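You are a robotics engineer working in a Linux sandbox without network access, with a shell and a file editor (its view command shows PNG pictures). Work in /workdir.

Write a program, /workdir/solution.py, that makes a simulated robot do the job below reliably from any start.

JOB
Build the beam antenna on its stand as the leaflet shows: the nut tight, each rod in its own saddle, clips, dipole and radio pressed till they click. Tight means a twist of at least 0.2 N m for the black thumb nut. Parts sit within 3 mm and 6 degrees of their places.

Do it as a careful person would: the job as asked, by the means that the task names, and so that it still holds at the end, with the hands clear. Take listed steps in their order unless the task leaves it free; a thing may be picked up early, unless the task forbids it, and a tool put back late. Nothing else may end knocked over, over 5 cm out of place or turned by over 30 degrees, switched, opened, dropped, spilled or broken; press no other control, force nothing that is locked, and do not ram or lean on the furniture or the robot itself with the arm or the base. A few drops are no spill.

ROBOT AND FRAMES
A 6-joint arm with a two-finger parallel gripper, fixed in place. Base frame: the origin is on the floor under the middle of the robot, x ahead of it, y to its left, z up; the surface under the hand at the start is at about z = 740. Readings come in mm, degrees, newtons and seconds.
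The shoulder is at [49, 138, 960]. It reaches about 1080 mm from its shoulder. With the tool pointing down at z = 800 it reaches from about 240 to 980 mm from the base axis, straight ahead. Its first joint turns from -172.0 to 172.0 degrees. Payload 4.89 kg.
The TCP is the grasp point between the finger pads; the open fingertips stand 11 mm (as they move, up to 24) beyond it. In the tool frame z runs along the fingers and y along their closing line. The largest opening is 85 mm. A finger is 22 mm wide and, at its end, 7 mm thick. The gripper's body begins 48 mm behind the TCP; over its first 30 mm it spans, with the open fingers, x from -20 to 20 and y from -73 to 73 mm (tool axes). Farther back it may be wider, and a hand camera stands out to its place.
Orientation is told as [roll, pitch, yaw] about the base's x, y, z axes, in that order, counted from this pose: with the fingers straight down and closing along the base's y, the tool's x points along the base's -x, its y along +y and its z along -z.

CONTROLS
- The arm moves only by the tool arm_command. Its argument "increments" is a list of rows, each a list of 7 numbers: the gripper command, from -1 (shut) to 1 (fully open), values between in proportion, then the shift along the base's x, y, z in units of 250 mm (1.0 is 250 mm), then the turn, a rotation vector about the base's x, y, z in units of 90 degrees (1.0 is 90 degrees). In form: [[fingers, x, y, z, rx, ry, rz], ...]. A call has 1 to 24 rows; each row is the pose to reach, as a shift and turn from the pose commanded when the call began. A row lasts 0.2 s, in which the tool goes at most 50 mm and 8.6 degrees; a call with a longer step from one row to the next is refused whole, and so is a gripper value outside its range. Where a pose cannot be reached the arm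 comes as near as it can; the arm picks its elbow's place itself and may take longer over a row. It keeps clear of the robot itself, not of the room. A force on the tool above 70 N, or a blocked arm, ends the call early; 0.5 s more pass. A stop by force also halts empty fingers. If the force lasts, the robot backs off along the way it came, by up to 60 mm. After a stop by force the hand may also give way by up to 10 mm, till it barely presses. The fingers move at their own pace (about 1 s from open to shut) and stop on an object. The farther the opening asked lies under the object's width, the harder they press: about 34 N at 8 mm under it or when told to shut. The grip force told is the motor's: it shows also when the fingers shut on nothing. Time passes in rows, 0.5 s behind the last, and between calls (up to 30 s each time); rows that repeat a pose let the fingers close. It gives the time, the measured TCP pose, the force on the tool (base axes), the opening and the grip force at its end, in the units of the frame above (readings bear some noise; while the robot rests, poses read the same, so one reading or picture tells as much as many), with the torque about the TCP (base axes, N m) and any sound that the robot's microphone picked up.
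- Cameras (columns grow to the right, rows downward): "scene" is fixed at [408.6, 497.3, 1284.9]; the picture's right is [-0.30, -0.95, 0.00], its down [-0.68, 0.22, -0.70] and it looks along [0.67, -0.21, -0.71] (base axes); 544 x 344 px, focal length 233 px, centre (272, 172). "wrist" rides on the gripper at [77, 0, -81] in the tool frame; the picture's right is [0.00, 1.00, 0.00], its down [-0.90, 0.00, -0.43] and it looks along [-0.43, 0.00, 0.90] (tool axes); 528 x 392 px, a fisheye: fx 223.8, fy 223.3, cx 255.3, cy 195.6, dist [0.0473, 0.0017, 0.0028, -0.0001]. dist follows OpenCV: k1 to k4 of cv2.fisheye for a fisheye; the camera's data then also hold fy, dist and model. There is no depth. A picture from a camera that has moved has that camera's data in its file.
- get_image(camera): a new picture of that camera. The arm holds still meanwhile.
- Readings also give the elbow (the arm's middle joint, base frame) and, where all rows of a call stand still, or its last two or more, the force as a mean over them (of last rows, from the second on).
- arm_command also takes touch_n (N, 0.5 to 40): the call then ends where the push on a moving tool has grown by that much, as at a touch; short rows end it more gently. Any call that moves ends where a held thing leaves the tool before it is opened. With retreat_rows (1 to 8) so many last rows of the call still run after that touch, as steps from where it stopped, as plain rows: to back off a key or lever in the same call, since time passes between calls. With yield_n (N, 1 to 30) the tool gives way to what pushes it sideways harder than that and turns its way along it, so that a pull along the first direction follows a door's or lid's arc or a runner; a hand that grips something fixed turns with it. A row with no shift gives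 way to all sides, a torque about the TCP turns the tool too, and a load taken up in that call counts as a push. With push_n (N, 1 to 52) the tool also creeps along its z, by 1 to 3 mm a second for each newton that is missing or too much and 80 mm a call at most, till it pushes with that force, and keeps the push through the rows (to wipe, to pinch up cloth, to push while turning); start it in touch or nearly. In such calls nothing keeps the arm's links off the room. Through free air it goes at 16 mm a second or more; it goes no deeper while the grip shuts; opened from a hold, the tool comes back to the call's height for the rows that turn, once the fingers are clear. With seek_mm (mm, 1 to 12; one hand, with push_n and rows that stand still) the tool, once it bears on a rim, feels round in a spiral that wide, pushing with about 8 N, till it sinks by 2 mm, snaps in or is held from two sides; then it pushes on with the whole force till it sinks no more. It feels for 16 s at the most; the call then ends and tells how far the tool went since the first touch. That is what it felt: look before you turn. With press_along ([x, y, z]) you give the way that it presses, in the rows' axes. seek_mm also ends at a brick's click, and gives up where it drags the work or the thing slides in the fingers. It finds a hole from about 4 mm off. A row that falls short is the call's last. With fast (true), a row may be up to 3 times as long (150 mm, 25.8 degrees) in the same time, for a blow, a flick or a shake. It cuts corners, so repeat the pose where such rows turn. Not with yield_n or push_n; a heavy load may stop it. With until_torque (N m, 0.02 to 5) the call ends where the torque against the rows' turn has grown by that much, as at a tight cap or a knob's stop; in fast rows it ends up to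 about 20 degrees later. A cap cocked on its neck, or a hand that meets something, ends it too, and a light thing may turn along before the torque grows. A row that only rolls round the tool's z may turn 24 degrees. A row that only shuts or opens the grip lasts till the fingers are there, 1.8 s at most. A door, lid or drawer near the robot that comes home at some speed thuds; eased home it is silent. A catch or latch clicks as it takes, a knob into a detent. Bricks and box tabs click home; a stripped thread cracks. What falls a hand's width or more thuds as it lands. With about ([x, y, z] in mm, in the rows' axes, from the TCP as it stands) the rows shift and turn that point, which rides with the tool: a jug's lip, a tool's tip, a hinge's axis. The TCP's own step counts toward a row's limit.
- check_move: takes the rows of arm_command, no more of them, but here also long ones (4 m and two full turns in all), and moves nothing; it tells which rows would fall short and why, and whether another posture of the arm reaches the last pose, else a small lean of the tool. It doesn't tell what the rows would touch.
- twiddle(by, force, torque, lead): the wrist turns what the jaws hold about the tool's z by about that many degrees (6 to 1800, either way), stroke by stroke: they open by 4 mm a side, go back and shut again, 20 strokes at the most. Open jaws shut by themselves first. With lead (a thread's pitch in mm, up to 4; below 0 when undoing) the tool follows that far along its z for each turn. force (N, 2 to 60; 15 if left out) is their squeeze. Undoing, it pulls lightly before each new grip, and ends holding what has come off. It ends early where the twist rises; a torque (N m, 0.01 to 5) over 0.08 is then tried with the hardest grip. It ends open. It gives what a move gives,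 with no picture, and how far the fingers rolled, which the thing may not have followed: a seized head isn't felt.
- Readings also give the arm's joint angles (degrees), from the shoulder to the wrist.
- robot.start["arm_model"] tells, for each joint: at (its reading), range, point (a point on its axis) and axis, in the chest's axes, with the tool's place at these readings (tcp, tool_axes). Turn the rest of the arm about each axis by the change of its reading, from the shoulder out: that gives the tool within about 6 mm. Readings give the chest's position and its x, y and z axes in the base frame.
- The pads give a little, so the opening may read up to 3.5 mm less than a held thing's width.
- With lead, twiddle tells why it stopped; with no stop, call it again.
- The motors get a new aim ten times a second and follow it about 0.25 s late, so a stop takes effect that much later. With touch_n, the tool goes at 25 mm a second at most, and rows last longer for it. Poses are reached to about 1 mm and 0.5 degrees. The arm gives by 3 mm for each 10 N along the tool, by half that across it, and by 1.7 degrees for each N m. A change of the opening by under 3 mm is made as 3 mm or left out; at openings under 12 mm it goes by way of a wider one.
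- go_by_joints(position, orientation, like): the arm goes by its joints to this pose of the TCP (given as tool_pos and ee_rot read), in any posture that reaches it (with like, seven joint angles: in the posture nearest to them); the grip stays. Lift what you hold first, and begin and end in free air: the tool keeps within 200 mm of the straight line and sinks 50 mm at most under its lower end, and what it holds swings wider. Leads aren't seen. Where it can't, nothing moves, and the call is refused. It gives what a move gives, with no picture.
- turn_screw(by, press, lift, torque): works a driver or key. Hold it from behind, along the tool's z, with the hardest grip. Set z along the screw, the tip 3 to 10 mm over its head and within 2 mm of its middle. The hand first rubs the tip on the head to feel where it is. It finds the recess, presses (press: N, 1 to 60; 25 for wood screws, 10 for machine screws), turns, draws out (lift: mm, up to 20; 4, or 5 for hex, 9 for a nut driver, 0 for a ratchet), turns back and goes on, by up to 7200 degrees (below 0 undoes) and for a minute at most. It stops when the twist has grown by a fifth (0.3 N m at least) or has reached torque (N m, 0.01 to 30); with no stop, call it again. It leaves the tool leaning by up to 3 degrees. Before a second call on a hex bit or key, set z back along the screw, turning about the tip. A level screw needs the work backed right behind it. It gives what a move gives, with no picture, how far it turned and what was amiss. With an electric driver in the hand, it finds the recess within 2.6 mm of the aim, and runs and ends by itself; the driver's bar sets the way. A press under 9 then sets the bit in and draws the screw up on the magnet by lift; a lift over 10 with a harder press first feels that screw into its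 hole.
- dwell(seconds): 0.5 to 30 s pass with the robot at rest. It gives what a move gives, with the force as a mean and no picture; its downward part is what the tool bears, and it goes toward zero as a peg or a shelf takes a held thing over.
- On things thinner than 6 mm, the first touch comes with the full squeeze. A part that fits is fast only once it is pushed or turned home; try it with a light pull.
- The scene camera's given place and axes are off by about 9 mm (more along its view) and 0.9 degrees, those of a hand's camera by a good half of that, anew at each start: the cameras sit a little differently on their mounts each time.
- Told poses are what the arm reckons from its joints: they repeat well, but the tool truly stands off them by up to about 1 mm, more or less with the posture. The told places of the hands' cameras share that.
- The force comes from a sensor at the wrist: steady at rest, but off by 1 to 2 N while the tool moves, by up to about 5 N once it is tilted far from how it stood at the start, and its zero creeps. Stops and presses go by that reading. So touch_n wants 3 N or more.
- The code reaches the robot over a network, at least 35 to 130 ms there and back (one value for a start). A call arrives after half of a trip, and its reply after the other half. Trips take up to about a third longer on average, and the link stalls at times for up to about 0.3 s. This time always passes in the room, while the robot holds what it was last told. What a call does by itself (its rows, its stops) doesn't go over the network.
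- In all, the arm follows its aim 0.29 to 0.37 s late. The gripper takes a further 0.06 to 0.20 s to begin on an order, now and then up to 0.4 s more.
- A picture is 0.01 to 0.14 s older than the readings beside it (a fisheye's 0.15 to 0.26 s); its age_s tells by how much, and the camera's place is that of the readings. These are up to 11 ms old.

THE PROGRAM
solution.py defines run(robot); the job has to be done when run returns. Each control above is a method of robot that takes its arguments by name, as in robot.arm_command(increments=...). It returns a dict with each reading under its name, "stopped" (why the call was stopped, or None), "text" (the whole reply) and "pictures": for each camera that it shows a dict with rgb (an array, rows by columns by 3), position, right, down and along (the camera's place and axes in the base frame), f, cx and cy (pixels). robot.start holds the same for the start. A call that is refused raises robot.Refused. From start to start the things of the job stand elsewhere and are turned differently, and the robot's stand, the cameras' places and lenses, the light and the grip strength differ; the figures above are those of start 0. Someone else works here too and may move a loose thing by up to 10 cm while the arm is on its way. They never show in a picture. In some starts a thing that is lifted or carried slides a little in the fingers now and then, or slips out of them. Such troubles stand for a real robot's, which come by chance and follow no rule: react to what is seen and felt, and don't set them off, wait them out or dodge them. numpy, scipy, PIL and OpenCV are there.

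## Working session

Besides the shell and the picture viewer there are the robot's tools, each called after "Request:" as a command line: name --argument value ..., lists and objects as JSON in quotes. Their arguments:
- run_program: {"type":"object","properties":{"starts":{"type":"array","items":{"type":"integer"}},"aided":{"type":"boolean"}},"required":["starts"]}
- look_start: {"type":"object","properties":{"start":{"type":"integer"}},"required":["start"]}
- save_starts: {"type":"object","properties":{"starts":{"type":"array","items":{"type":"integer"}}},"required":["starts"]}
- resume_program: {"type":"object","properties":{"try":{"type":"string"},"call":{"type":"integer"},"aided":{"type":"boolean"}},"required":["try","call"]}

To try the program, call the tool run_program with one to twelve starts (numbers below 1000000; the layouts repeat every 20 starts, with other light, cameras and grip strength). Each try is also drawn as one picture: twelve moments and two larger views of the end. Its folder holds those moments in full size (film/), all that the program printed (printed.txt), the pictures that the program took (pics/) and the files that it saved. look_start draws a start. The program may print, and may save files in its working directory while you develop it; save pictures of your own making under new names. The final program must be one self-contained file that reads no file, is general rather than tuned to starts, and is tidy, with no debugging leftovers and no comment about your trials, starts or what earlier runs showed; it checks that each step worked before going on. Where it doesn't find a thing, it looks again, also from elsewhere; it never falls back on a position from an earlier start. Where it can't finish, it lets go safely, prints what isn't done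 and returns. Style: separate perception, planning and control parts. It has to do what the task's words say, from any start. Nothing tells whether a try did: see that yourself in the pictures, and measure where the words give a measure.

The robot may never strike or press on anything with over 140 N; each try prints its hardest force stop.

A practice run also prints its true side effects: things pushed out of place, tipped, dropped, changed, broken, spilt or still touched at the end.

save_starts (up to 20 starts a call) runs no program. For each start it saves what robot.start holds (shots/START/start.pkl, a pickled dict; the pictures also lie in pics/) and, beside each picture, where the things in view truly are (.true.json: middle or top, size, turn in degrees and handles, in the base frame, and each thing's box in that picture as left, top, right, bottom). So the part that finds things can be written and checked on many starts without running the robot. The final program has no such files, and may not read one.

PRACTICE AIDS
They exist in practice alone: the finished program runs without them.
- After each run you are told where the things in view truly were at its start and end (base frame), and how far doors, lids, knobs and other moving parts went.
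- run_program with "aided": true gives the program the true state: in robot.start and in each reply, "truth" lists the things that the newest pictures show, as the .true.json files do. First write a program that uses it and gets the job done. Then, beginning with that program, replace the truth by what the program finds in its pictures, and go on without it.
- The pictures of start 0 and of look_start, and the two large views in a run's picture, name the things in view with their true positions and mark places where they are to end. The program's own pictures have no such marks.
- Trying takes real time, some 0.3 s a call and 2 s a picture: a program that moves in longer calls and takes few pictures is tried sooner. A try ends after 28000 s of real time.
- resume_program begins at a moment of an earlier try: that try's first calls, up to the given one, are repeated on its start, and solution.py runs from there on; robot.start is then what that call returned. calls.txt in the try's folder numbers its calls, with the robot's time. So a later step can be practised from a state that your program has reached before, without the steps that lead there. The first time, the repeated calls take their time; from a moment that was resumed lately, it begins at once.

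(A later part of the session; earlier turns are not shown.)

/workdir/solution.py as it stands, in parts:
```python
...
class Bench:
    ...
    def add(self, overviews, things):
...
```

View /workdir/runs/038_start1048/film.png

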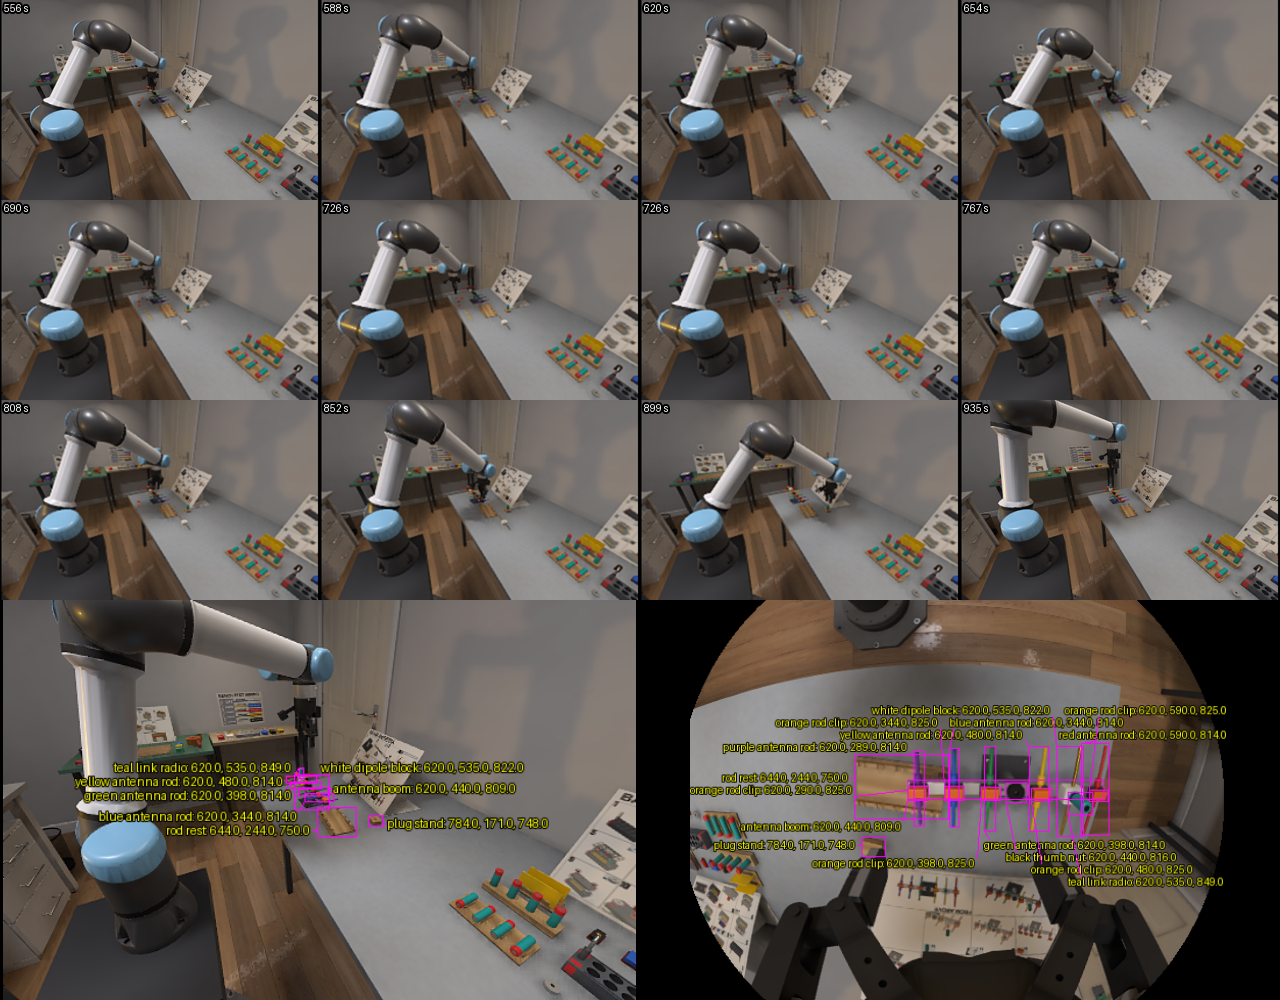

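```bash
cd /workdir && ./build.sh && awk 'length>120' solution.py | wc -l && python3 -m pyflakes solution.py 2>&1 | head; python3 - <<'E'
import ast,re
s=open('/workdir/solution.py').read(); t=ast.parse(s)
names=set()
for n in ast.walk(t):
    if isinstance(n,(ast.FunctionDef,ast.ClassDef)): names.add(n.name)
    if isinstance(n,ast.Name) and isinstance(n.ctx,ast.Store): names.add(n.id)
    if isinstance(n,ast.Attribute) and isinstance(n.ctx,ast.Store): names.add(n.attr)
    if isinstance(n,ast.alias): names.add(n.asname or n.name)
print([n for n in names if len(re.findall(r'\b'+re.escape(n)+r'\b',s))<2])
E
cat src/00_head.py src/10_geometry.py src/30_camera.py
```

```text
2241 solution.py
0
python3.13: No module named pyflakes
[]
"""Builds the beam antenna on its stand, as the leaflet shows.

Perception fits the kit's shapes to the edges in the hand camera's pictures.
Planning chooses grips, paths and parking places that keep clear of all that was seen.
Control takes the parts in the leaflet's order and checks each step by touch, sound and sight;
a part that was moved or has slipped out is sought again, and its step is repeated.
"""

import itertools
import math
from collections import Counter
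from dataclasses import dataclass, replace
from functools import cached_property, lru_cache

import cv2
import numpy as np
from scipy import ndimage
from scipy.spatial import cKDTree
from scipy.spatial.transform import Rotation

# ----------------------------------------------------------------------------
# Geometry: rigid poses are 4x4 matrices; lengths in mm, angles in degrees.
# ----------------------------------------------------------------------------

UP = np.array([0.0, 0.0, 1.0])


def turn(x=0.0, y=0.0, z=0.0):
    """The pose that turns by the rotation vector (x, y, z)."""
    pose = np.eye(4)
    pose[:3, :3] = cv2.Rodrigues(np.radians([x, y, z]))[0]
    return pose


def shift(x=0.0, y=0.0, z=0.0):
    pose = np.eye(4)
    pose[:3, 3] = x, y, z
    return pose


def twist(step):
    """The pose of a 6-vector: a shift, then a rotation vector."""
    return shift(*step[:3]) @ turn(*step[3:])


def untwist(pose):
    return np.r_[pose[:3, 3], Rotation.from_matrix(pose[:3, :3]).as_rotvec(degrees=True)]


def inverse(pose):
    result = np.eye(4)
    result[:3, :3] = pose[:3, :3].T
    result[:3, 3] = -pose[:3, :3].T @ pose[:3, 3]
    return result


def apply(pose, points):
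    return np.asarray(points, float) @ pose[:3, :3].T + pose[:3, 3]


def upright(x, y, z, yaw=0.0):
    return shift(x, y, z) @ turn(z=yaw)


def raised(pose, height):
    return shift(z=height) @ pose


def yaw_of(pose):
    return math.degrees(math.atan2(pose[1, 0], pose[0, 0]))


def wrap(angle, period=360.0):
    return (angle + period / 2) % period - period / 2


def unit(vectors):
    vectors = np.asarray(vectors, float)
    return vectors / np.maximum(np.linalg.norm(vectors, axis=-1, keepdims=True), 1e-9)


def distance(a, b):
    return float(np.linalg.norm(a[:3, 3] - b[:3, 3]))


def angle_between(a, b):
    return math.degrees(math.acos(np.clip(np.dot(unit(a), unit(b)), -1.0, 1.0)))


def lean_of(pose):
    """How far a part is from standing upright."""
    return angle_between(pose[:3, 2], UP)


class Solid:
    """A prism along its own z with a rounded rectangle for its section.

    `look` names the colour by which its outline is found in pictures;
    without one it only hides things and stands in the way.
    """

    def __init__(self, pose, half, radius=0.0, look=None):
        self.pose, self.half = pose, np.asarray(half, float)
        self.radius, self.look = radius, look

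    def moved(self, pose):
        return Solid(pose @ self.pose, self.half, self.radius, self.look)

    def gap(self, points):
        """Signed distance of points from the surface."""
        local = np.abs((points - self.pose[:3, 3]) @ self.pose[:3, :3]) - self.half
        flat = local[..., :2] + self.radius
        side = (np.linalg.norm(np.maximum(flat, 0), axis=-1)
                + np.minimum(flat.max(-1), 0) - self.radius)
        cap = local[..., 2]
        return (np.hypot(np.maximum(side, 0), np.maximum(cap, 0))
                + np.minimum(np.maximum(side, cap), 0))

    def blocks(self, eye, points, grow=0.0):
        """Which of the sight lines from eye to points pass through it."""
        start = (eye - self.pose[:3, 3]) @ self.pose[:3, :3]
        way = (points - eye) @ self.pose[:3, :3]
        way = np.where(np.abs(way) < 1e-9, 1e-9, way)
        half = self.half + grow
        if half.min() <= 0:
            return np.zeros(len(points), bool)
        one, other = (-half - start) / way, (half - start) / way
        enter = np.maximum(np.minimum(one, other).max(1), 0.0)
        leave = np.minimum(np.maximum(one, other).min(1), 1.0)
        if self.radius > 0:
            reach = np.linalg.norm(self.half[:2] - self.radius) + self.radius + grow
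            a = (way[:, :2] ** 2).sum(1)
            b = way[:, :2] @ start[:2]
            root = b * b - a * (start[:2] @ start[:2] - reach ** 2)
            span = np.sqrt(np.maximum(root, 0))
            enter, leave = np.maximum(enter, (-b - span) / a), np.minimum(leave, (-b + span) / a)
        return enter < leave

    def section(self, step):
        """Points round the section, with their outward normals."""
        core = self.half[:2] - self.radius
        points, normals = [], []
        for quarter, signs in enumerate(((1, 1), (-1, 1), (-1, -1), (1, -1))):
            normal = np.array([(1, 0), (0, 1), (-1, 0), (0, -1)][quarter], float)
            along = np.array([-normal[1], normal[0]])
            length = abs(along @ core)
            for share in spaced(2 * length, step):
                points.append(normal * self.half[:2] + along * length * (2 * share - 1))
                normals.append(normal)
            for share in spaced(self.radius * math.pi / 2, step):
                angle = (quarter + share) * math.pi / 2
                normals.append(np.array([math.cos(angle), math.sin(angle)]))
                points.append(core * signs + self.radius * normals[-1])
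        return np.reshape(points, (-1, 2)), np.reshape(normals, (-1, 2))

    def skin(self, step):
        """Points spread over the surface."""
        ring = self.section(step)[0]
        corner = self.half[:2] - 0.3 * self.radius
        ring = np.vstack([ring, corner * [(1, 1), (-1, 1), (-1, -1), (1, -1)]])
        levels = np.linspace(-self.half[2], self.half[2], 2 + int(2 * self.half[2] / step))
        points = [np.c_[ring, np.full(len(ring), z)] for z in levels]
        for scale in spaced(self.half[:2].min(), step):
            points += [np.c_[ring * scale, np.full(len(ring), z)] for z in levels[[0, -1]]]
        return apply(self.pose, np.vstack(points))

    def contour(self, eye, step):
        """Its outline as seen from eye: points, tangents and outward directions."""
        eye = (eye - self.pose[:3, 3]) @ self.pose[:3, :3]
        ring, normals = self.section(step)
        facing = ((eye[:2] - ring) * normals).sum(1) > 0
        points, tangents, outs = [], [], []
        for cap in (1, -1):
            on = facing != (cap * eye[2] > self.half[2])
            zero = np.zeros(on.sum())
            points.append(np.c_[ring[on], zero + cap * self.half[2]])
            tangents.append(np.c_[-normals[on, 1], normals[on, 0], zero])
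            outs.append(np.c_[normals[on], zero + cap])
        levels = self.half[2] * (2 * spaced(2 * self.half[2], step) - 1)
        for signs in np.array(((1, 1), (-1, 1), (-1, -1), (1, -1))):
            centre = (self.half[:2] - self.radius) * signs
            sight = eye[:2] - centre
            spread = math.acos(min(self.radius / max(np.linalg.norm(sight), 1e-9), 1.0))
            for angle in math.atan2(sight[1], sight[0]) + np.array([-spread, spread]):
                normal = np.array([math.cos(angle), math.sin(angle)])
                if spread > 0 and (normal * signs > 0).all():
                    foot = np.tile(centre + self.radius * normal, (len(levels), 1))
                    points.append(np.c_[foot, levels])
                    tangents.append(np.tile(UP, (len(levels), 1)))
                    outs.append(np.tile(np.r_[normal, 0.0], (len(levels), 1)))
        axes = self.pose[:3, :3].T
        return apply(self.pose, np.vstack(points)), np.vstack(tangents) @ axes, np.vstack(outs) @ axes


def spaced(length, step):
    """Shares of a length that stand about a step apart."""
    count = int(round(length / step))
    return (np.arange(count) + 0.5) / max(count, 1)


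def block(x, y, z, radius=0.0, look=None):
    """A box from its ranges along x, y and z."""
    low, high = np.sort([x, y, z], axis=1).T
    return Solid(shift(*(low + high) / 2), (high - low) / 2, radius, look)


def post(x, y, z, radius, look=None):
    """An upright cylinder at (x, y) over the range z."""
    return block((x - radius, x + radius), (y - radius, y + radius), z, radius, look)


def bar(y, z, radius, look=None):
    """A cylinder that lies along y, over the range y, at height z."""
    return post(0, 0, y, radius, look).moved(shift(z=z) @ turn(x=-90))


def placed(solids, pose):
    return [solid.moved(pose) for solid in solids]


@lru_cache(maxsize=None)
def surface_points(solids):
    return np.vstack([np.empty((0, 3)), *(solid.skin(3.0) for solid in solids)])


def points_of(things):
    """Points all over some things, each given as (solids, pose)."""
    return np.vstack([apply(pose, surface_points(tuple(solids))) for solids, pose in things])


def lowest(solids, pose):
    return min(solid.pose[2, 3] - np.abs(solid.pose[2, :3]) @ solid.half for solid in placed(solids, pose))


# ----------------------------------------------------------------------------
# Perception: the hand camera and the fitting of shapes to its pictures.
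# ----------------------------------------------------------------------------

class Mount:
    """Where the hand camera sits: as the robot tells it, and the fitted correction."""

    def __init__(self):
        self.error = np.zeros(6)
        self._told = []

    def tool(self, camera, reading):
        """The tool's pose that goes with a told camera pose, free of one reading's noise."""
        self._told.append(inverse(reading) @ camera)
        first = self._told[0]
        mean = np.mean([untwist(inverse(first) @ told) for told in self._told], axis=0)
        return camera @ inverse(first @ twist(mean))


def told_camera_pose(picture):
    pose = shift(*picture["position"])
    axes = np.array([picture["right"], picture["down"], picture["along"]], float).T
    left, _, right = np.linalg.svd(axes)
    pose[:3, :3] = left @ right
    return pose


class View:
    """One picture of the hand camera, with the hand as it stood."""

    def __init__(self, picture, mount, tool, opening):
        self.rgb = np.asarray(picture["rgb"], np.float32)
        self.mount, self.opening = mount, opening
        self.told = told_camera_pose(picture)
        self.tool = mount.tool(self.told, tool)
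        self.focal = np.array([picture["f"], picture.get("fy", picture["f"])], float)
        self.centre = np.array([picture["cx"], picture["cy"]], float)
        self.lens = np.r_[1.0, picture["dist"]][::-1]
        self.covers = placed(hand_solids(opening, with_camera=False), tool)
        self.white = self._white()

    def _white(self):
        """The colour of the grey bench, scaled to a mean of one; wood and paper are warmer than it."""
        rows, columns = self.rgb.shape[:2]
        pixels = self.rgb[rows // 6:rows // 2 + 30:3, columns // 5:-columns // 5:3].reshape(-1, 3)
        level = pixels.mean(1)
        tint = pixels / np.maximum(level, 1.0)[:, None]
        pale = tint[(level > 45) & (level < 235) & (np.ptp(tint, axis=1) < 0.45)]
        if len(pale) < 200:
            return np.ones(3, np.float32)
        warmth = pale[:, 0] - pale[:, 2]
        return np.median(pale[warmth < max(0.22, np.percentile(warmth, 5) + 0.1)], axis=0)

    def camera(self, error=None):
        return self.told @ twist(self.mount.error if error is None else error)

    @property
    def eye(self):
        return self.camera()[:3, 3]

    def project(self, points, error=None):
        camera = self.camera(error)
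        local = (points - camera[:3, 3]) @ camera[:3, :3]
        off = np.maximum(np.hypot(local[..., 0], local[..., 1]), 1e-9)
        angle = np.arctan2(off, local[..., 2])
        scale = angle * np.polyval(self.lens, angle ** 2) / off
        return self.centre + self.focal * local[..., :2] * scale[..., None]

    def ray(self, pixels):
        flat = (np.asarray(pixels, float) - self.centre) / self.focal
        bent = np.maximum(np.linalg.norm(flat, axis=-1, keepdims=True), 1e-9)
        angle = bent
        for _ in range(8):
            angle = bent / np.polyval(self.lens, angle ** 2)
        local = np.concatenate([flat * np.sin(angle) / bent, np.cos(angle)], axis=-1)
        return local @ self.camera()[:3, :3].T

    def framed(self, pixels, margin=6):
        rows, columns = self.rgb.shape[:2]
        inside = (pixels > margin).all(-1) & (pixels < np.array([columns, rows]) - margin).all(-1)
        return inside & (np.linalg.norm(pixels - self.centre, axis=-1) < 1.08 * self.focal[0])

    def shows(self, points, others=(), margin=1.5):
        """Which points lie in the picture with neither the hand nor other solids before them."""
        seen = self.framed(self.project(points))
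        for solid in [*self.covers, *others]:
            seen &= ~solid.blocks(self.eye, points, margin)
        return seen

    @cached_property
    def clear(self):
        """1 at the pixels in which the hand hides nothing."""
        rows, columns = self.rgb.shape[:2]
        pixels = np.stack(np.meshgrid(np.arange(1.5, columns, 4), np.arange(1.5, rows, 4)), -1)
        clear = self.shows(self.eye + 400 * self.ray(pixels.reshape(-1, 2)))
        return cv2.resize(clear.reshape(pixels.shape[:2]).astype(np.uint8), (columns, rows),
                          interpolation=cv2.INTER_NEAREST)

    def sample(self, pixels, smooth=cv2.INTER_CUBIC):
        """White-balanced colours at a 2-D array of pixel positions."""
        pixels = pixels.astype(np.float32)
        return cv2.remap(self.rgb, pixels[..., 0], pixels[..., 1], smooth,
                         borderMode=cv2.BORDER_REPLICATE) / self.white


# Across the outline of a thing, this mix of red, green and blue falls outwards.
EDGE_MIX = {
    "dark": (-0.3, -0.5, -0.2),
    "orange": (1.0, -0.5, -0.5),
    "red": (1.0, -0.8, -0.2),
    "yellow": (0.4, 0.6, -1.0),
    "green": (-0.8, 1.0, -0.2),
    "blue": (-0.7, -0.3, 1.0),
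    "purple": (0.3, -1.0, 0.7),
    "teal": (-1.0, 0.5, 0.5),
    "brass": (0.6, 0.4, -1.0),
    "plain": (0.3, 0.5, 0.2),
}
EDGE_STEP = 0.5


class Outline:
    """A shape's visible outline in one view, and the edges found across it."""

    def __init__(self, view, solids, pose, reach, others=()):
        self.view = view
        self.points, tangents, outs, self.looks = self._visible(solids, pose, others)
        self.count = len(self.points)
        if not self.count:
            return
        world = apply(pose, self.points)
        self.pixels = view.project(world)
        along = unit(view.project(world + 0.2 * tangents @ pose[:3, :3].T) - self.pixels)
        normals = np.c_[-along[:, 1], along[:, 0]]
        outward = view.project(world + 0.2 * outs @ pose[:3, :3].T) - self.pixels
        self.normals = normals * np.where((normals * outward).sum(1) < 0, -1, 1)[:, None]
        self._scan(along, reach)

    def _visible(self, solids, pose, others):
        eye = apply(inverse(pose), self.view.eye)
        step = max(1.2, np.linalg.norm(eye) / 110)
        pieces = [(solid.look, *solid.contour(eye, step)) for solid in solids if solid.look]
        looks = np.concatenate([[piece[0]] * len(piece[1]) for piece in pieces])
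        points, tangents, outs = (np.vstack([piece[k] for piece in pieces]) for k in (1, 2, 3))
        sight = unit(points - eye)
        aside = unit(np.cross(sight, tangents))
        aside *= np.sign((aside * outs).sum(1))[:, None]
        behind = points + 0.6 * step * aside + 150 * sight
        seen = self.view.shows(apply(pose, points), others)
        seen &= np.linalg.norm(np.cross(sight, tangents), axis=1) > 0.3
        for solid in solids:
            seen &= ~solid.blocks(eye, points - 0.8 * sight, -0.2)
            alike = looks == solid.look
            seen[alike] &= ~solid.blocks(eye, behind[alike])
        for solid in others:
            if solid.look != "dark" and solid.look in looks:
                alike = looks == solid.look
                seen[alike] &= ~solid.blocks(self.view.eye, apply(pose, behind[alike]), 1.0)
        return points[seen], tangents[seen], outs[seen], looks[seen]

    def _scan(self, along, reach):
        """Measures how steeply each point's colour falls along its normal."""
        self.offsets = np.arange(-reach - 3, reach + 3 + EDGE_STEP / 2, EDGE_STEP)
        line = self.pixels[:, None] + self.offsets[None, :, None] * self.normals[:, None]
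        colours = sum(self.view.sample(line + side * along[:, None]) for side in (-0.8, 0, 0.8)) / 3
        signal = np.einsum("nkc,nc->nk", colours, np.array([EDGE_MIX[look] for look in self.looks]))
        fall = -ndimage.gaussian_filter1d(signal, 0.7 / EDGE_STEP, axis=1, order=1, mode="nearest")
        plain = self.looks == "plain"
        fall[plain] = np.abs(fall[plain])
        level = ndimage.uniform_filter1d(colours.mean(2), 7, axis=1, mode="nearest")
        self.fall = fall / EDGE_STEP
        contrast = np.clip(np.minimum(level, 310 - level), 0, None)      # highlights come out flat
        self.strength = np.clip(self.fall / (0.09 * contrast + 3.0), 0, None)

    def support(self, moves):
        """How well edges bear out the outline when its points move so far along their normals."""
        index = np.rint((moves - self.offsets[0]) / EDGE_STEP).astype(int)
        found = np.tanh(self.strength)[np.arange(self.count), np.clip(index, 0, len(self.offsets) - 1)]
        return (found * (index >= 0) * (index < len(self.offsets))).sum(-1)

    def edges(self, reach):
        """For each point, the offset of the best edge within reach and how sure it is."""
        left, middle, right = self.fall[:, :-2], self.fall[:, 1:-1], self.fall[:, 2:]
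        offsets, strength = self.offsets[1:-1], self.strength[:, 1:-1]
        peak = (middle >= left) & (middle > right) & (np.abs(offsets) <= reach)
        best = np.argmax(peak * strength * np.exp(-(offsets / reach) ** 2), axis=1)
        pick = np.arange(self.count), best
        bend = np.minimum(left[pick] - 2 * middle[pick] + right[pick], -1e-6)
        found = offsets[best] + EDGE_STEP * np.clip(0.5 * (left[pick] - right[pick]) / bend, -1, 1)
        return found, peak[pick] * np.clip((strength[pick] - 0.3) / 0.7, 0, 1)

    def across(self, pose, error=None):
        """How far another pose or mount error moves the points along their normals."""
        return ((self.view.project(apply(pose, self.points), error) - self.pixels) * self.normals).sum(1)

    def slopes(self, pose):
        moves = [self.across(pose @ twist(0.05 * axis)) for axis in np.eye(6)]
        return (moves - self.across(pose)).T / 0.05

    def mount_slopes(self, pose):
        moves = [self.across(pose, self.view.mount.error + 0.05 * axis) for axis in np.eye(6)]
        return (moves - self.across(pose)).T / 0.05


@dataclass
class Fit:
    pose: np.ndarray
    share: float
    count: int

    def good(self, share=0.5, count=15):
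        return self.share >= share and self.count >= count


def edge_weights(found, sure, tolerance):
    return sure / (1 + (found / tolerance) ** 2) ** 2


def search_pose(views, solids, pose, spans, others=()):
    """Tries a grid of poses; spans gives the half range of each of the six freedoms."""
    outlines = [o for o in (Outline(view, solids, pose, 14, others) for view in views) if o.count]
    if not outlines:
        return pose
    slopes = [outline.slopes(pose) for outline in outlines]
    pixels_per_unit = np.maximum(np.percentile(np.abs(np.vstack(slopes)), 90, axis=0), 1e-3)
    axes = [np.linspace(-span, span, 1 + 2 * min(math.ceil(span * rate), 8))
            for span, rate in zip(spans, pixels_per_unit)]
    steps = np.stack(np.meshgrid(*axes, indexing="ij"), -1).reshape(-1, 6)
    scores = sum(outline.support(steps @ slope.T) for outline, slope in zip(outlines, slopes))
    return pose @ twist(steps[np.argmax(scores)])


def refine_pose(views, solids, pose, freedom, others=(), anchor=None):
    """Fits a shape to the edges; freedom is the spread allowed about the anchor's six axes."""
    anchor = pose if anchor is None else anchor
    stiffness = 1 / np.maximum(freedom, 1e-3) ** 2
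    share, count = 0.0, 0
    for reach in (3.0, 2.5, 2.0, 1.5, 1.5):
        outlines = [o for o in (Outline(view, solids, pose, reach, others) for view in views) if o.count]
        if not outlines:
            return Fit(pose, 0.0, 0)
        found, sure = np.hstack([outline.edges(reach) for outline in outlines])
        slopes = np.vstack([outline.slopes(pose) for outline in outlines])
        slopes = np.c_[slopes, np.ones(len(slopes))]
        prior, off = np.r_[stiffness, 1 / 0.3 ** 2], np.r_[untwist(inverse(anchor) @ pose), 0.0]
        step = np.zeros(7)
        for _ in range(4):
            weights = edge_weights(found - slopes @ step, sure, reach / 2) / 0.7 ** 2
            step = np.linalg.solve((slopes.T * weights) @ slopes + np.diag(prior),
                                   (slopes.T * weights) @ found - prior * off)
        pose = pose @ twist(step[:6])
        share, count = float(np.mean(sure * (np.abs(found - slopes @ step) < 0.9))), len(found)
    return Fit(pose, share, count)
```

```bash
cd /workdir && cat src/40_finder.py src/42_calibrate.py src/43_tumbled.py
```

```text
# ----------------------------------------------------------------------------
# Perception: finding parts on the bench and in the hand.
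# ----------------------------------------------------------------------------

# Hue (degrees), its tolerance, and the least saturation.
COLOURS = {
    "red": (0, 11, 0.35),
    "orange": (20, 9, 0.52),
    "yellow": (44, 8, 0.45),
    "brass": (44, 10, 0.22),
    "green": (130, 24, 0.16),
    "teal": (176, 16, 0.30),
    "blue": (223, 18, 0.28),
    "purple": (277, 24, 0.20),
}
LYING = np.array([20.0, 20.0, 0.3, 0.0, 0.0, 20.0])


def colour_score(colours, look):
    """From 0 to 1: how well white-balanced colours (rows, columns, 3) match a look."""
    hue, saturation, value = cv2.split(cv2.cvtColor(np.clip(colours, 0, None).astype(np.float32),
                                                    cv2.COLOR_RGB2HSV))
    middle, tolerance, low = COLOURS[look]
    return (np.clip(2.0 - 1.5 * np.abs(wrap(hue - middle)) / tolerance, 0, 1)
            * np.clip((saturation - low) / 0.12 + 0.5, 0, 1) * (value > 22))


class Plan:
    """A view laid flat on level planes round a point; columns run along x, rows along y."""

    def __init__(self, view, middle, radius, cell):
        self.view, self.cell = view, cell
        steps = np.arange(-radius, radius + cell / 2, cell)
        self.xy = np.stack(np.meshgrid(middle[0] + steps, middle[1] + steps), -1)

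    def layer(self, z):
        """The colours on the plane at height z, and where they are to be trusted."""
        points = np.dstack([self.xy, np.full(self.xy.shape[:2], z)])
        pixels = self.view.project(points).astype(np.float32)
        seen = cv2.remap(self.view.clear, pixels[..., 0], pixels[..., 1], cv2.INTER_NEAREST) > 0
        seen &= unit(self.view.eye - points)[..., 2] > 0.5
        return self.view.sample(pixels, cv2.INTER_LINEAR), seen

    def score(self, z, look):
        """From 0 to 1 where the plane at height z shows a look; NaN where it isn't seen."""
        colours, seen = self.layer(z)
        if look != "dark":
            return np.where(seen, colour_score(colours, look), np.nan)
        level = colours.max(2)
        coarse = cv2.resize(level, None, fx=self.cell / 8, fy=self.cell / 8, interpolation=cv2.INTER_AREA)
        ground = ndimage.gaussian_filter(ndimage.percentile_filter(coarse, 65, size=17), 2)
        ground = cv2.resize(ground, level.shape[::-1], interpolation=cv2.INTER_LINEAR)
        grey = np.ptp(colours, axis=2) < 0.3 * level + 6
        return np.where(seen, np.clip((0.85 - level / (ground + 1)) / 0.3, 0, 1) * grey, np.nan)

    def bare(self):
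        """1 where the bench shows plain and grey, 0 where it doesn't; NaN where it isn't seen."""
        colours, seen = self.layer(BENCH_Z)
        level = colours.mean(2) + 10
        smooth = ndimage.gaussian_gradient_magnitude(np.log(level), 1.0) < 0.035
        grey = ndimage.uniform_filter(np.ptp(colours, axis=2) / level, 3) < 0.2
        return np.where(seen, smooth & grey, np.nan)


def footprint(solids, look, cell):
    """Points inside the coloured parts of a shape seen from above, and in a band round them."""
    points = np.vstack([solid.skin(cell) for solid in solids if solid.look == look])
    points = points[points[:, 2] < points[:, 2].min() + 45]
    size = int(np.linalg.norm(points[:, :2], axis=1).max() / cell + 12 / cell)
    mask = np.zeros((2 * size + 1, 2 * size + 1), bool)
    index = np.rint(points[:, :2] / cell).astype(int) + size
    mask[index[:, 1], index[:, 0]] = True
    mask = ndimage.binary_closing(mask)
    away = ndimage.distance_transform_edt(~mask) * cell
    band = (away > 2.5) & (away < 8)
    return mask.astype(np.float32), band.astype(np.float32), np.percentile(points[:, 2], (15, 85))


def spot(plan, kind, height, count):
    """Rough poses where a kind's footprint best matches its colour, the best first."""
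    inside, band, levels = footprint(kind.solids, kind.look, plan.cell)
    score = np.mean([plan.score(BENCH_Z + height + z, kind.look) for z in levels], axis=0)
    score = np.nan_to_num(score - 0.4).astype(np.float32)
    template = inside / inside.sum() - band / band.sum()
    size = len(template) // 2
    turns = math.ceil(math.radians(kind.period) * size / 2.5)
    best, best_yaw = np.full(score.shape, -1.0, np.float32), np.zeros(score.shape)
    for yaw in np.linspace(0, kind.period, max(turns, 1), endpoint=False):
        turned = cv2.warpAffine(template, cv2.getRotationMatrix2D((size, size), -yaw, 1), template.shape)
        match = cv2.filter2D(score, -1, turned, borderType=cv2.BORDER_CONSTANT)
        best_yaw[match > best] = yaw
        best = np.maximum(best, match)
    peaks = np.argwhere((best == ndimage.maximum_filter(best, int(18 / plan.cell))) & (best > 0.22))
    peaks = sorted(map(tuple, peaks), key=lambda peak: -best[peak])[:count]
    return [upright(*plan.xy[peak], BENCH_Z + height, best_yaw[peak]) for peak in peaks]


def freedom_of(kind, freedom):
    """Takes the meaningless turn away from a round part's freedoms."""
    return np.asarray(freedom, float) * [1, 1, 1, 1, 1, kind.period > 0]


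def colour_share(view, kind, pose, others=()):
    """How much of a shape's outline has its colour inside; the edge itself blends with the ground."""
    if kind.look not in COLOURS:
        return 1.0
    outline = Outline(view, kind.solids, pose, 1, others)
    if not outline.count or not (outline.looks == kind.look).any():
        return 0.0
    inner = np.array([outline.pixels - depth * outline.normals for depth in (1.5, 3.5, 6.0)])
    scores = colour_score(view.sample(inner[:, outline.looks == kind.look]), kind.look)
    return float(np.mean(scores.max(0) > 0.3))


def seen_share(view, kind, pose, others=()):
    points = np.vstack([solid.skin(6) for solid in kind.solids if solid.look])
    return float(np.mean(view.shows(apply(pose, points), others, 0.0)))


def fit_level(views, solids, pose, spans, freedom, others, pivot):
    """Searches and refines a pose with its spans and freedom told along the base's axes, about a pivot."""
    level = shift(*pivot)
    tumble = inverse(level) @ pose
    solids = placed(solids, tumble)
    start = search_pose(views, solids, level, spans, others) if np.any(spans) else level
    fit = refine_pose(views, solids, start, freedom, others)
    return replace(fit, pose=fit.pose @ tumble)


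def either_way(kind, pose):
    """A pose and, as the boom's two halves look much alike, for the boom also the other way round."""
    return [pose, pose @ turn(z=180)] if kind is BOOM else [pose]


def fit_lying(views, kind, pose, others=(), freedom=LYING):
    """Fits a part that lies within a few millimetres of a pose."""
    size = np.linalg.norm(surface_points(tuple(kind.solids)), axis=1).max()
    mask = freedom_of(kind, np.ones(6)) if lean_of(pose) < 10 else 1.0
    spans = np.array([5, 5, 0, 0, 0, math.degrees(3.5 / size)])
    fits = [fit_level(views, kind.solids, start, mask * spans, mask * freedom, others, pose[:3, 3])
            for start in either_way(kind, pose)]
    return max(fits, key=lambda fit: fit.share)


def find(view, kind, middle, radius, others=(), count=4, freedom=LYING):
    """All things of a kind that the view shows round a point, the surest first."""
    cell = max(1.0, (view.eye[2] - BENCH_Z) / 200) * (2 if kind in (BOOM, STAND) else 1)
    plan = Plan(view, middle, radius, cell)
    fits = []
    for height in kind.heights:
        for rough in spot(plan, kind, height, count):
            fit = fit_lying([view], kind, rough, others, freedom)
            if (fit.good(0.55) and seen_share(view, kind, fit.pose, others) > 0.45
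                    and colour_share(view, kind, fit.pose, others) > 0.5):
                fits.append(fit)
    return sorted(fits, key=lambda fit: -fit.share)


# ----------------------------------------------------------------------------
# Perception: the stand, which also serves to find how the camera is mounted.
# ----------------------------------------------------------------------------

ANY_HEIGHT = np.array([20.0, 20.0, 10.0, 0.0, 0.0, 20.0])


def find_stand(view, middle, radius):
    """The stand's pose as one view shows it, whatever the mount's error; else None."""
    fits = [fit for fit in find(view, STAND, middle, radius, count=3, freedom=ANY_HEIGHT) if fit.good(0.75)]
    return fits[0].pose if fits else None


def fit_mount(views, poses):
    """Fits the mount's error and the stand together; poses are the stand's as each view shows it."""
    mount = views[0].mount
    stand = upright(*np.mean([pose[:2, 3] for pose in poses], axis=0), BENCH_Z, yaw_of(poses[0]))
    poses = [pose @ turn(z=180 * round((yaw_of(stand) - yaw_of(pose)) / 180)) for pose in poses]
    prior = 1 / np.array([50, 50, 1e-3, 1e-3, 1e-3, 50, 10, 10, 15, 1.5, 1.5, 1.5, 0.3]) ** 2
    for reach in (2.0, 2.5, 1.5, 1.5):
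        outlines = [Outline(view, STAND.solids, pose, reach) for view, pose in zip(views, poses)]
        found, sure = np.hstack([outline.edges(reach) for outline in outlines])
        weights, bias = edge_weights(found, sure, reach / 2), 0.0
        for _ in range(4):
            misses = found - bias - np.hstack([outline.across(stand) for outline in outlines])
            slopes = np.vstack([np.c_[o.slopes(stand), o.mount_slopes(stand), np.ones(o.count)]
                                for o in outlines])
            step = np.linalg.solve((slopes.T * weights) @ slopes + np.diag(prior),
                                   (slopes.T * weights) @ misses - prior * np.r_[np.zeros(6), mount.error, bias])
            stand, mount.error, bias = stand @ twist(step[:6]), mount.error + step[6:12], bias + step[12]
        poses = [stand] * len(views)
    return Fit(stand, float(np.mean(sure * (np.abs(misses) < 0.9))), len(found))


def pin_glint(views, stand):
    """How much the place of the locating pin stands out from the stand's dark head."""
    points = apply(stand, post(PIN_X, 0, (HEAD_Z + 2, HEAD_Z + 7), 2).skin(1))
    glint = 0.0
    for view in views:
        if view.shows(points, placed(STAND.solids[-1:], stand)).all():
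            levels = view.sample(view.project(points)[None])[0].mean(1)
            glint += levels.std() / (levels.mean() + 10)
    return glint


def toward_pin(views, stand):
    """The stand's pose with its x towards the locating pin."""
    return max(stand, stand @ turn(z=180), key=lambda pose: pin_glint(views, pose))



# ----------------------------------------------------------------------------
# Perception: finding a lost part, wherever and however it has come to lie.
# ----------------------------------------------------------------------------

LEVEL = np.array([5.0, 5.0, 5.0, 0.2, 0.2, 15.0])
ASKEW = np.array([5.0, 5.0, 5.0, 15.0, 15.0, 15.0])
WOOD_HUE = 38.0              # wood is redder than this, brass mostly yellower


def confusable(look, other):
    if look in COLOURS and other in COLOURS:
        return abs(wrap(COLOURS[look][0] - COLOURS[other][0])) < 26
    return look == other


class Stain:
    """Where a view shows a kind's colour that no known thing accounts for."""

    def __init__(self, view, kind, things):
        self.view = view
        colours = view.rgb / view.white
        size = int(45 * view.focal[0] / (view.eye[2] - BENCH_Z)) | 1
        if kind.look == "dark":
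            level = colours.max(2)
            mask = (level < 0.6 * ndimage.grey_closing(level, size)) & (np.ptp(colours, axis=2) < 0.3 * level + 6)
        else:
            mask = colour_score(colours, kind.look) > 0.5
            mask &= ~ndimage.grey_opening(mask, size)
        if kind.look == "brass":
            hue = cv2.cvtColor(colours.astype(np.float32), cv2.COLOR_RGB2HSV)[..., 0]
            mask &= (hue > WOOD_HUE) | ~self._covered(things, lambda look: look == "wood")
        alike = self._covered(things, lambda look: confusable(kind.look, look))
        self.depths = np.where(view.clear & ~alike, self._depths(things), 0.0)
        self.away = ndimage.distance_transform_edt(~(mask & (self.depths > 0))) / view.focal[0]

    def _pixels(self, points):
        pixels = np.clip(np.rint(self.view.project(points)).astype(int), 0, np.array(self.view.clear.shape[::-1]) - 1)
        return pixels[..., 1], pixels[..., 0]

    def _depths(self, things):
        """For each pixel, how far off the nearest of some things is."""
        points = points_of(things)
        depths = np.full(self.view.clear.shape, np.inf)
        np.minimum.at(depths, self._pixels(points), np.linalg.norm(points - self.view.eye, axis=1))
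        return ndimage.minimum_filter(depths, 5)

    def _covered(self, things, wanted):
        """The pixels that show solids with certain looks."""
        return np.isfinite(self._depths([([solid for solid in solids if wanted(solid.look)], pose)
                                         for solids, pose in things]))

    def misses(self, points):
        """How far points lie beside the stain, up to 10 mm; NaN where they can't be seen."""
        pixels, far = self._pixels(points), np.linalg.norm(points - self.view.eye, axis=-1)
        return np.where(self.depths[pixels] > far - 6, np.minimum(self.away[pixels] * far, 10), np.nan)


def stained(stains, places):
    """The points over some places that at least two views show within their stains, and hardly one beside it."""
    heights = BENCH_Z + np.arange(4, 115, 6)
    points = np.c_[np.repeat(places, len(heights), axis=0), np.tile(heights, len(places))]
    misses = np.array([stain.misses(points) for stain in stains])
    hits = (misses < 2.5).sum(0)
    return points[(hits >= 2) & (hits > 2 * (misses > 4).sum(0))]


def clusters(points, reach):
    """The places at which points crowd, the thickest crowd first."""
    while len(points) >= 4:
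        tree = cKDTree(points)
        crowd = tree.query_ball_point(points, 14.0, return_length=True)
        if crowd.max() < 4:
            return
        middle = points[tree.query_ball_point(points[np.argmax(crowd)], reach)].mean(0)
        yield middle
        points = points[np.linalg.norm(points - points[np.argmax(crowd)], axis=1) > reach]


@lru_cache(maxsize=None)
def core_of(kind):
    """The middle of a kind's coloured solids, and points on them as seen from there."""
    points = surface_points(tuple(s for s in kind.solids if s.look == kind.look and s.half.min() > 0.1))
    middle = (points.min(0) + points.max(0)) / 2
    return shift(*middle), (points - middle)[np.linspace(0, len(points) - 1, 70).astype(int)]


def middle_of(kind, pose):
    return (pose @ core_of(kind)[0])[:3, 3]


def size_of(kind):
    return np.abs(core_of(kind)[1]).max()


@lru_cache(maxsize=None)
def turnings(kind):
    """The quarter turns about a part's core that each make it look different."""
    found = {}
    for vector in Rotation.create_group("O").as_rotvec(degrees=True):
        solids = placed(kind.solids, turn(*vector) @ inverse(core_of(kind)[0]))
        shape = frozenset(tuple(np.rint(np.r_[s.pose[:3, 3], np.abs(s.pose[:3, :3]) @ s.half] + 0.01)) for s in solids)
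        found.setdefault(shape, turn(*vector))
    return list(found.values())


def stain_cost(stains, points, rotations, places):
    """For many poses of some points, how badly they miss the stains or sink into the bench."""
    world = np.einsum("nij,kj->nki", rotations, points) + places[:, None]
    misses = [np.nan_to_num(stain.misses(world), nan=1.5).mean(1) for stain in stains]
    return np.mean(misses, axis=0) + 0.3 * np.maximum(BENCH_Z - world[..., 2].min(1), 0)


def fill_stains(stains, kind, seeds, level):
    """The pose of a part's core that best lies within the stains, by a random search that narrows."""
    random, points = np.random.default_rng(0), core_of(kind)[1]
    free = np.array([0, 0, 1] if level else [1, 1, 1])
    rotations = Rotation.from_rotvec(random.uniform(-math.pi, math.pi, (2400, 3)) * free).as_matrix()
    rotations = rotations @ random.choice([rest[:3, :3] for rest in kind.rests], len(rotations))
    places = random.choice(seeds, len(rotations)) - np.einsum("nij,nj->ni", rotations,
                                                              random.choice(points, len(rotations)))
    for size, kept in zip(np.geomspace(8, 0.4, 14), np.geomspace(100, 10, 14).astype(int)):
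        best = np.repeat(np.argsort(stain_cost(stains, points, rotations, places))[:kept], 600 // kept)
        steps = random.normal(0, size, (len(best), 6))
        steps[::600 // kept] = 0
        rotations = Rotation.from_rotvec(steps[:, 3:] * free / size_of(kind)).as_matrix() @ rotations[best]
        places = places[best] + steps[:, :3] / 2
    pose = shift(*places[0])
    pose[:3, :3] = rotations[0]
    return pose


def squared(kind, pose):
    """Takes the meaningless spin out of a round part's pose, so that one of its cross axes lies level."""
    x, y, z = pose[2, :3]
    if kind in RODS.values():
        return pose @ turn(y=math.degrees(math.atan2(x, z)))
    return pose if kind.period else pose @ turn(z=math.degrees(math.atan2(y, x)))


def fit_tumbled(views, kind, point, things, screens):
    """Fits a part that lies in any way near a point; the fit's share is less if nothing would bear it."""
    stains = [Stain(view, kind, things) for view in views]
    middle, core = core_of(kind)
    skin = surface_points(tuple(kind.solids))
    steps = np.arange(-35 - size_of(kind), 36 + size_of(kind), 3.0)
    seeds = stained(stains, point[:2] + np.stack(np.meshgrid(steps, steps), -1).reshape(-1, 2))
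    bearers, guesses, fits = cKDTree(points_of(things)), [], [Fit(None, 0.0, 0)]
    spans = np.array([3, 3, 0, 0, 0, math.degrees(2.5 / size_of(kind))])
    for level in (True, False) if len(seeds) else ():
        cores = fill_stains(stains, kind, seeds, level) @ np.array(turnings(kind))
        costs = stain_cost(stains, core, cores[:, :3, :3], cores[:, :3, 3])
        for pose in cores[costs < min(costs.min() + 1.2, 3.0)] @ inverse(middle):
            guesses.append((pose, LEVEL if level else ASKEW, 0.04 if level else 0.08))
            height = apply(pose, skin)[:, 2].min() - BENCH_Z
            if level and height < 12:
                guesses.append((raised(pose, 0.2 - height), LYING, 0.0))
    for pose, freedom, doubt in guesses:
        fit = fit_level(views, kind.solids, pose, spans, freedom, screens, middle_of(kind, pose))
        points = apply(fit.pose, skin)
        gap = min(points[:, 2].min() - BENCH_Z, max(bearers.query(points)[0].min() - 1.0, 0))
        doubt += 0.04 * np.clip(abs(gap) - 1.2, 0, 6)
        fits.append(Fit(squared(kind, fit.pose), fit.share - doubt, fit.count))
    return max(fits, key=lambda fit: (fit.share - 0.6) * fit.count ** 0.5)
```

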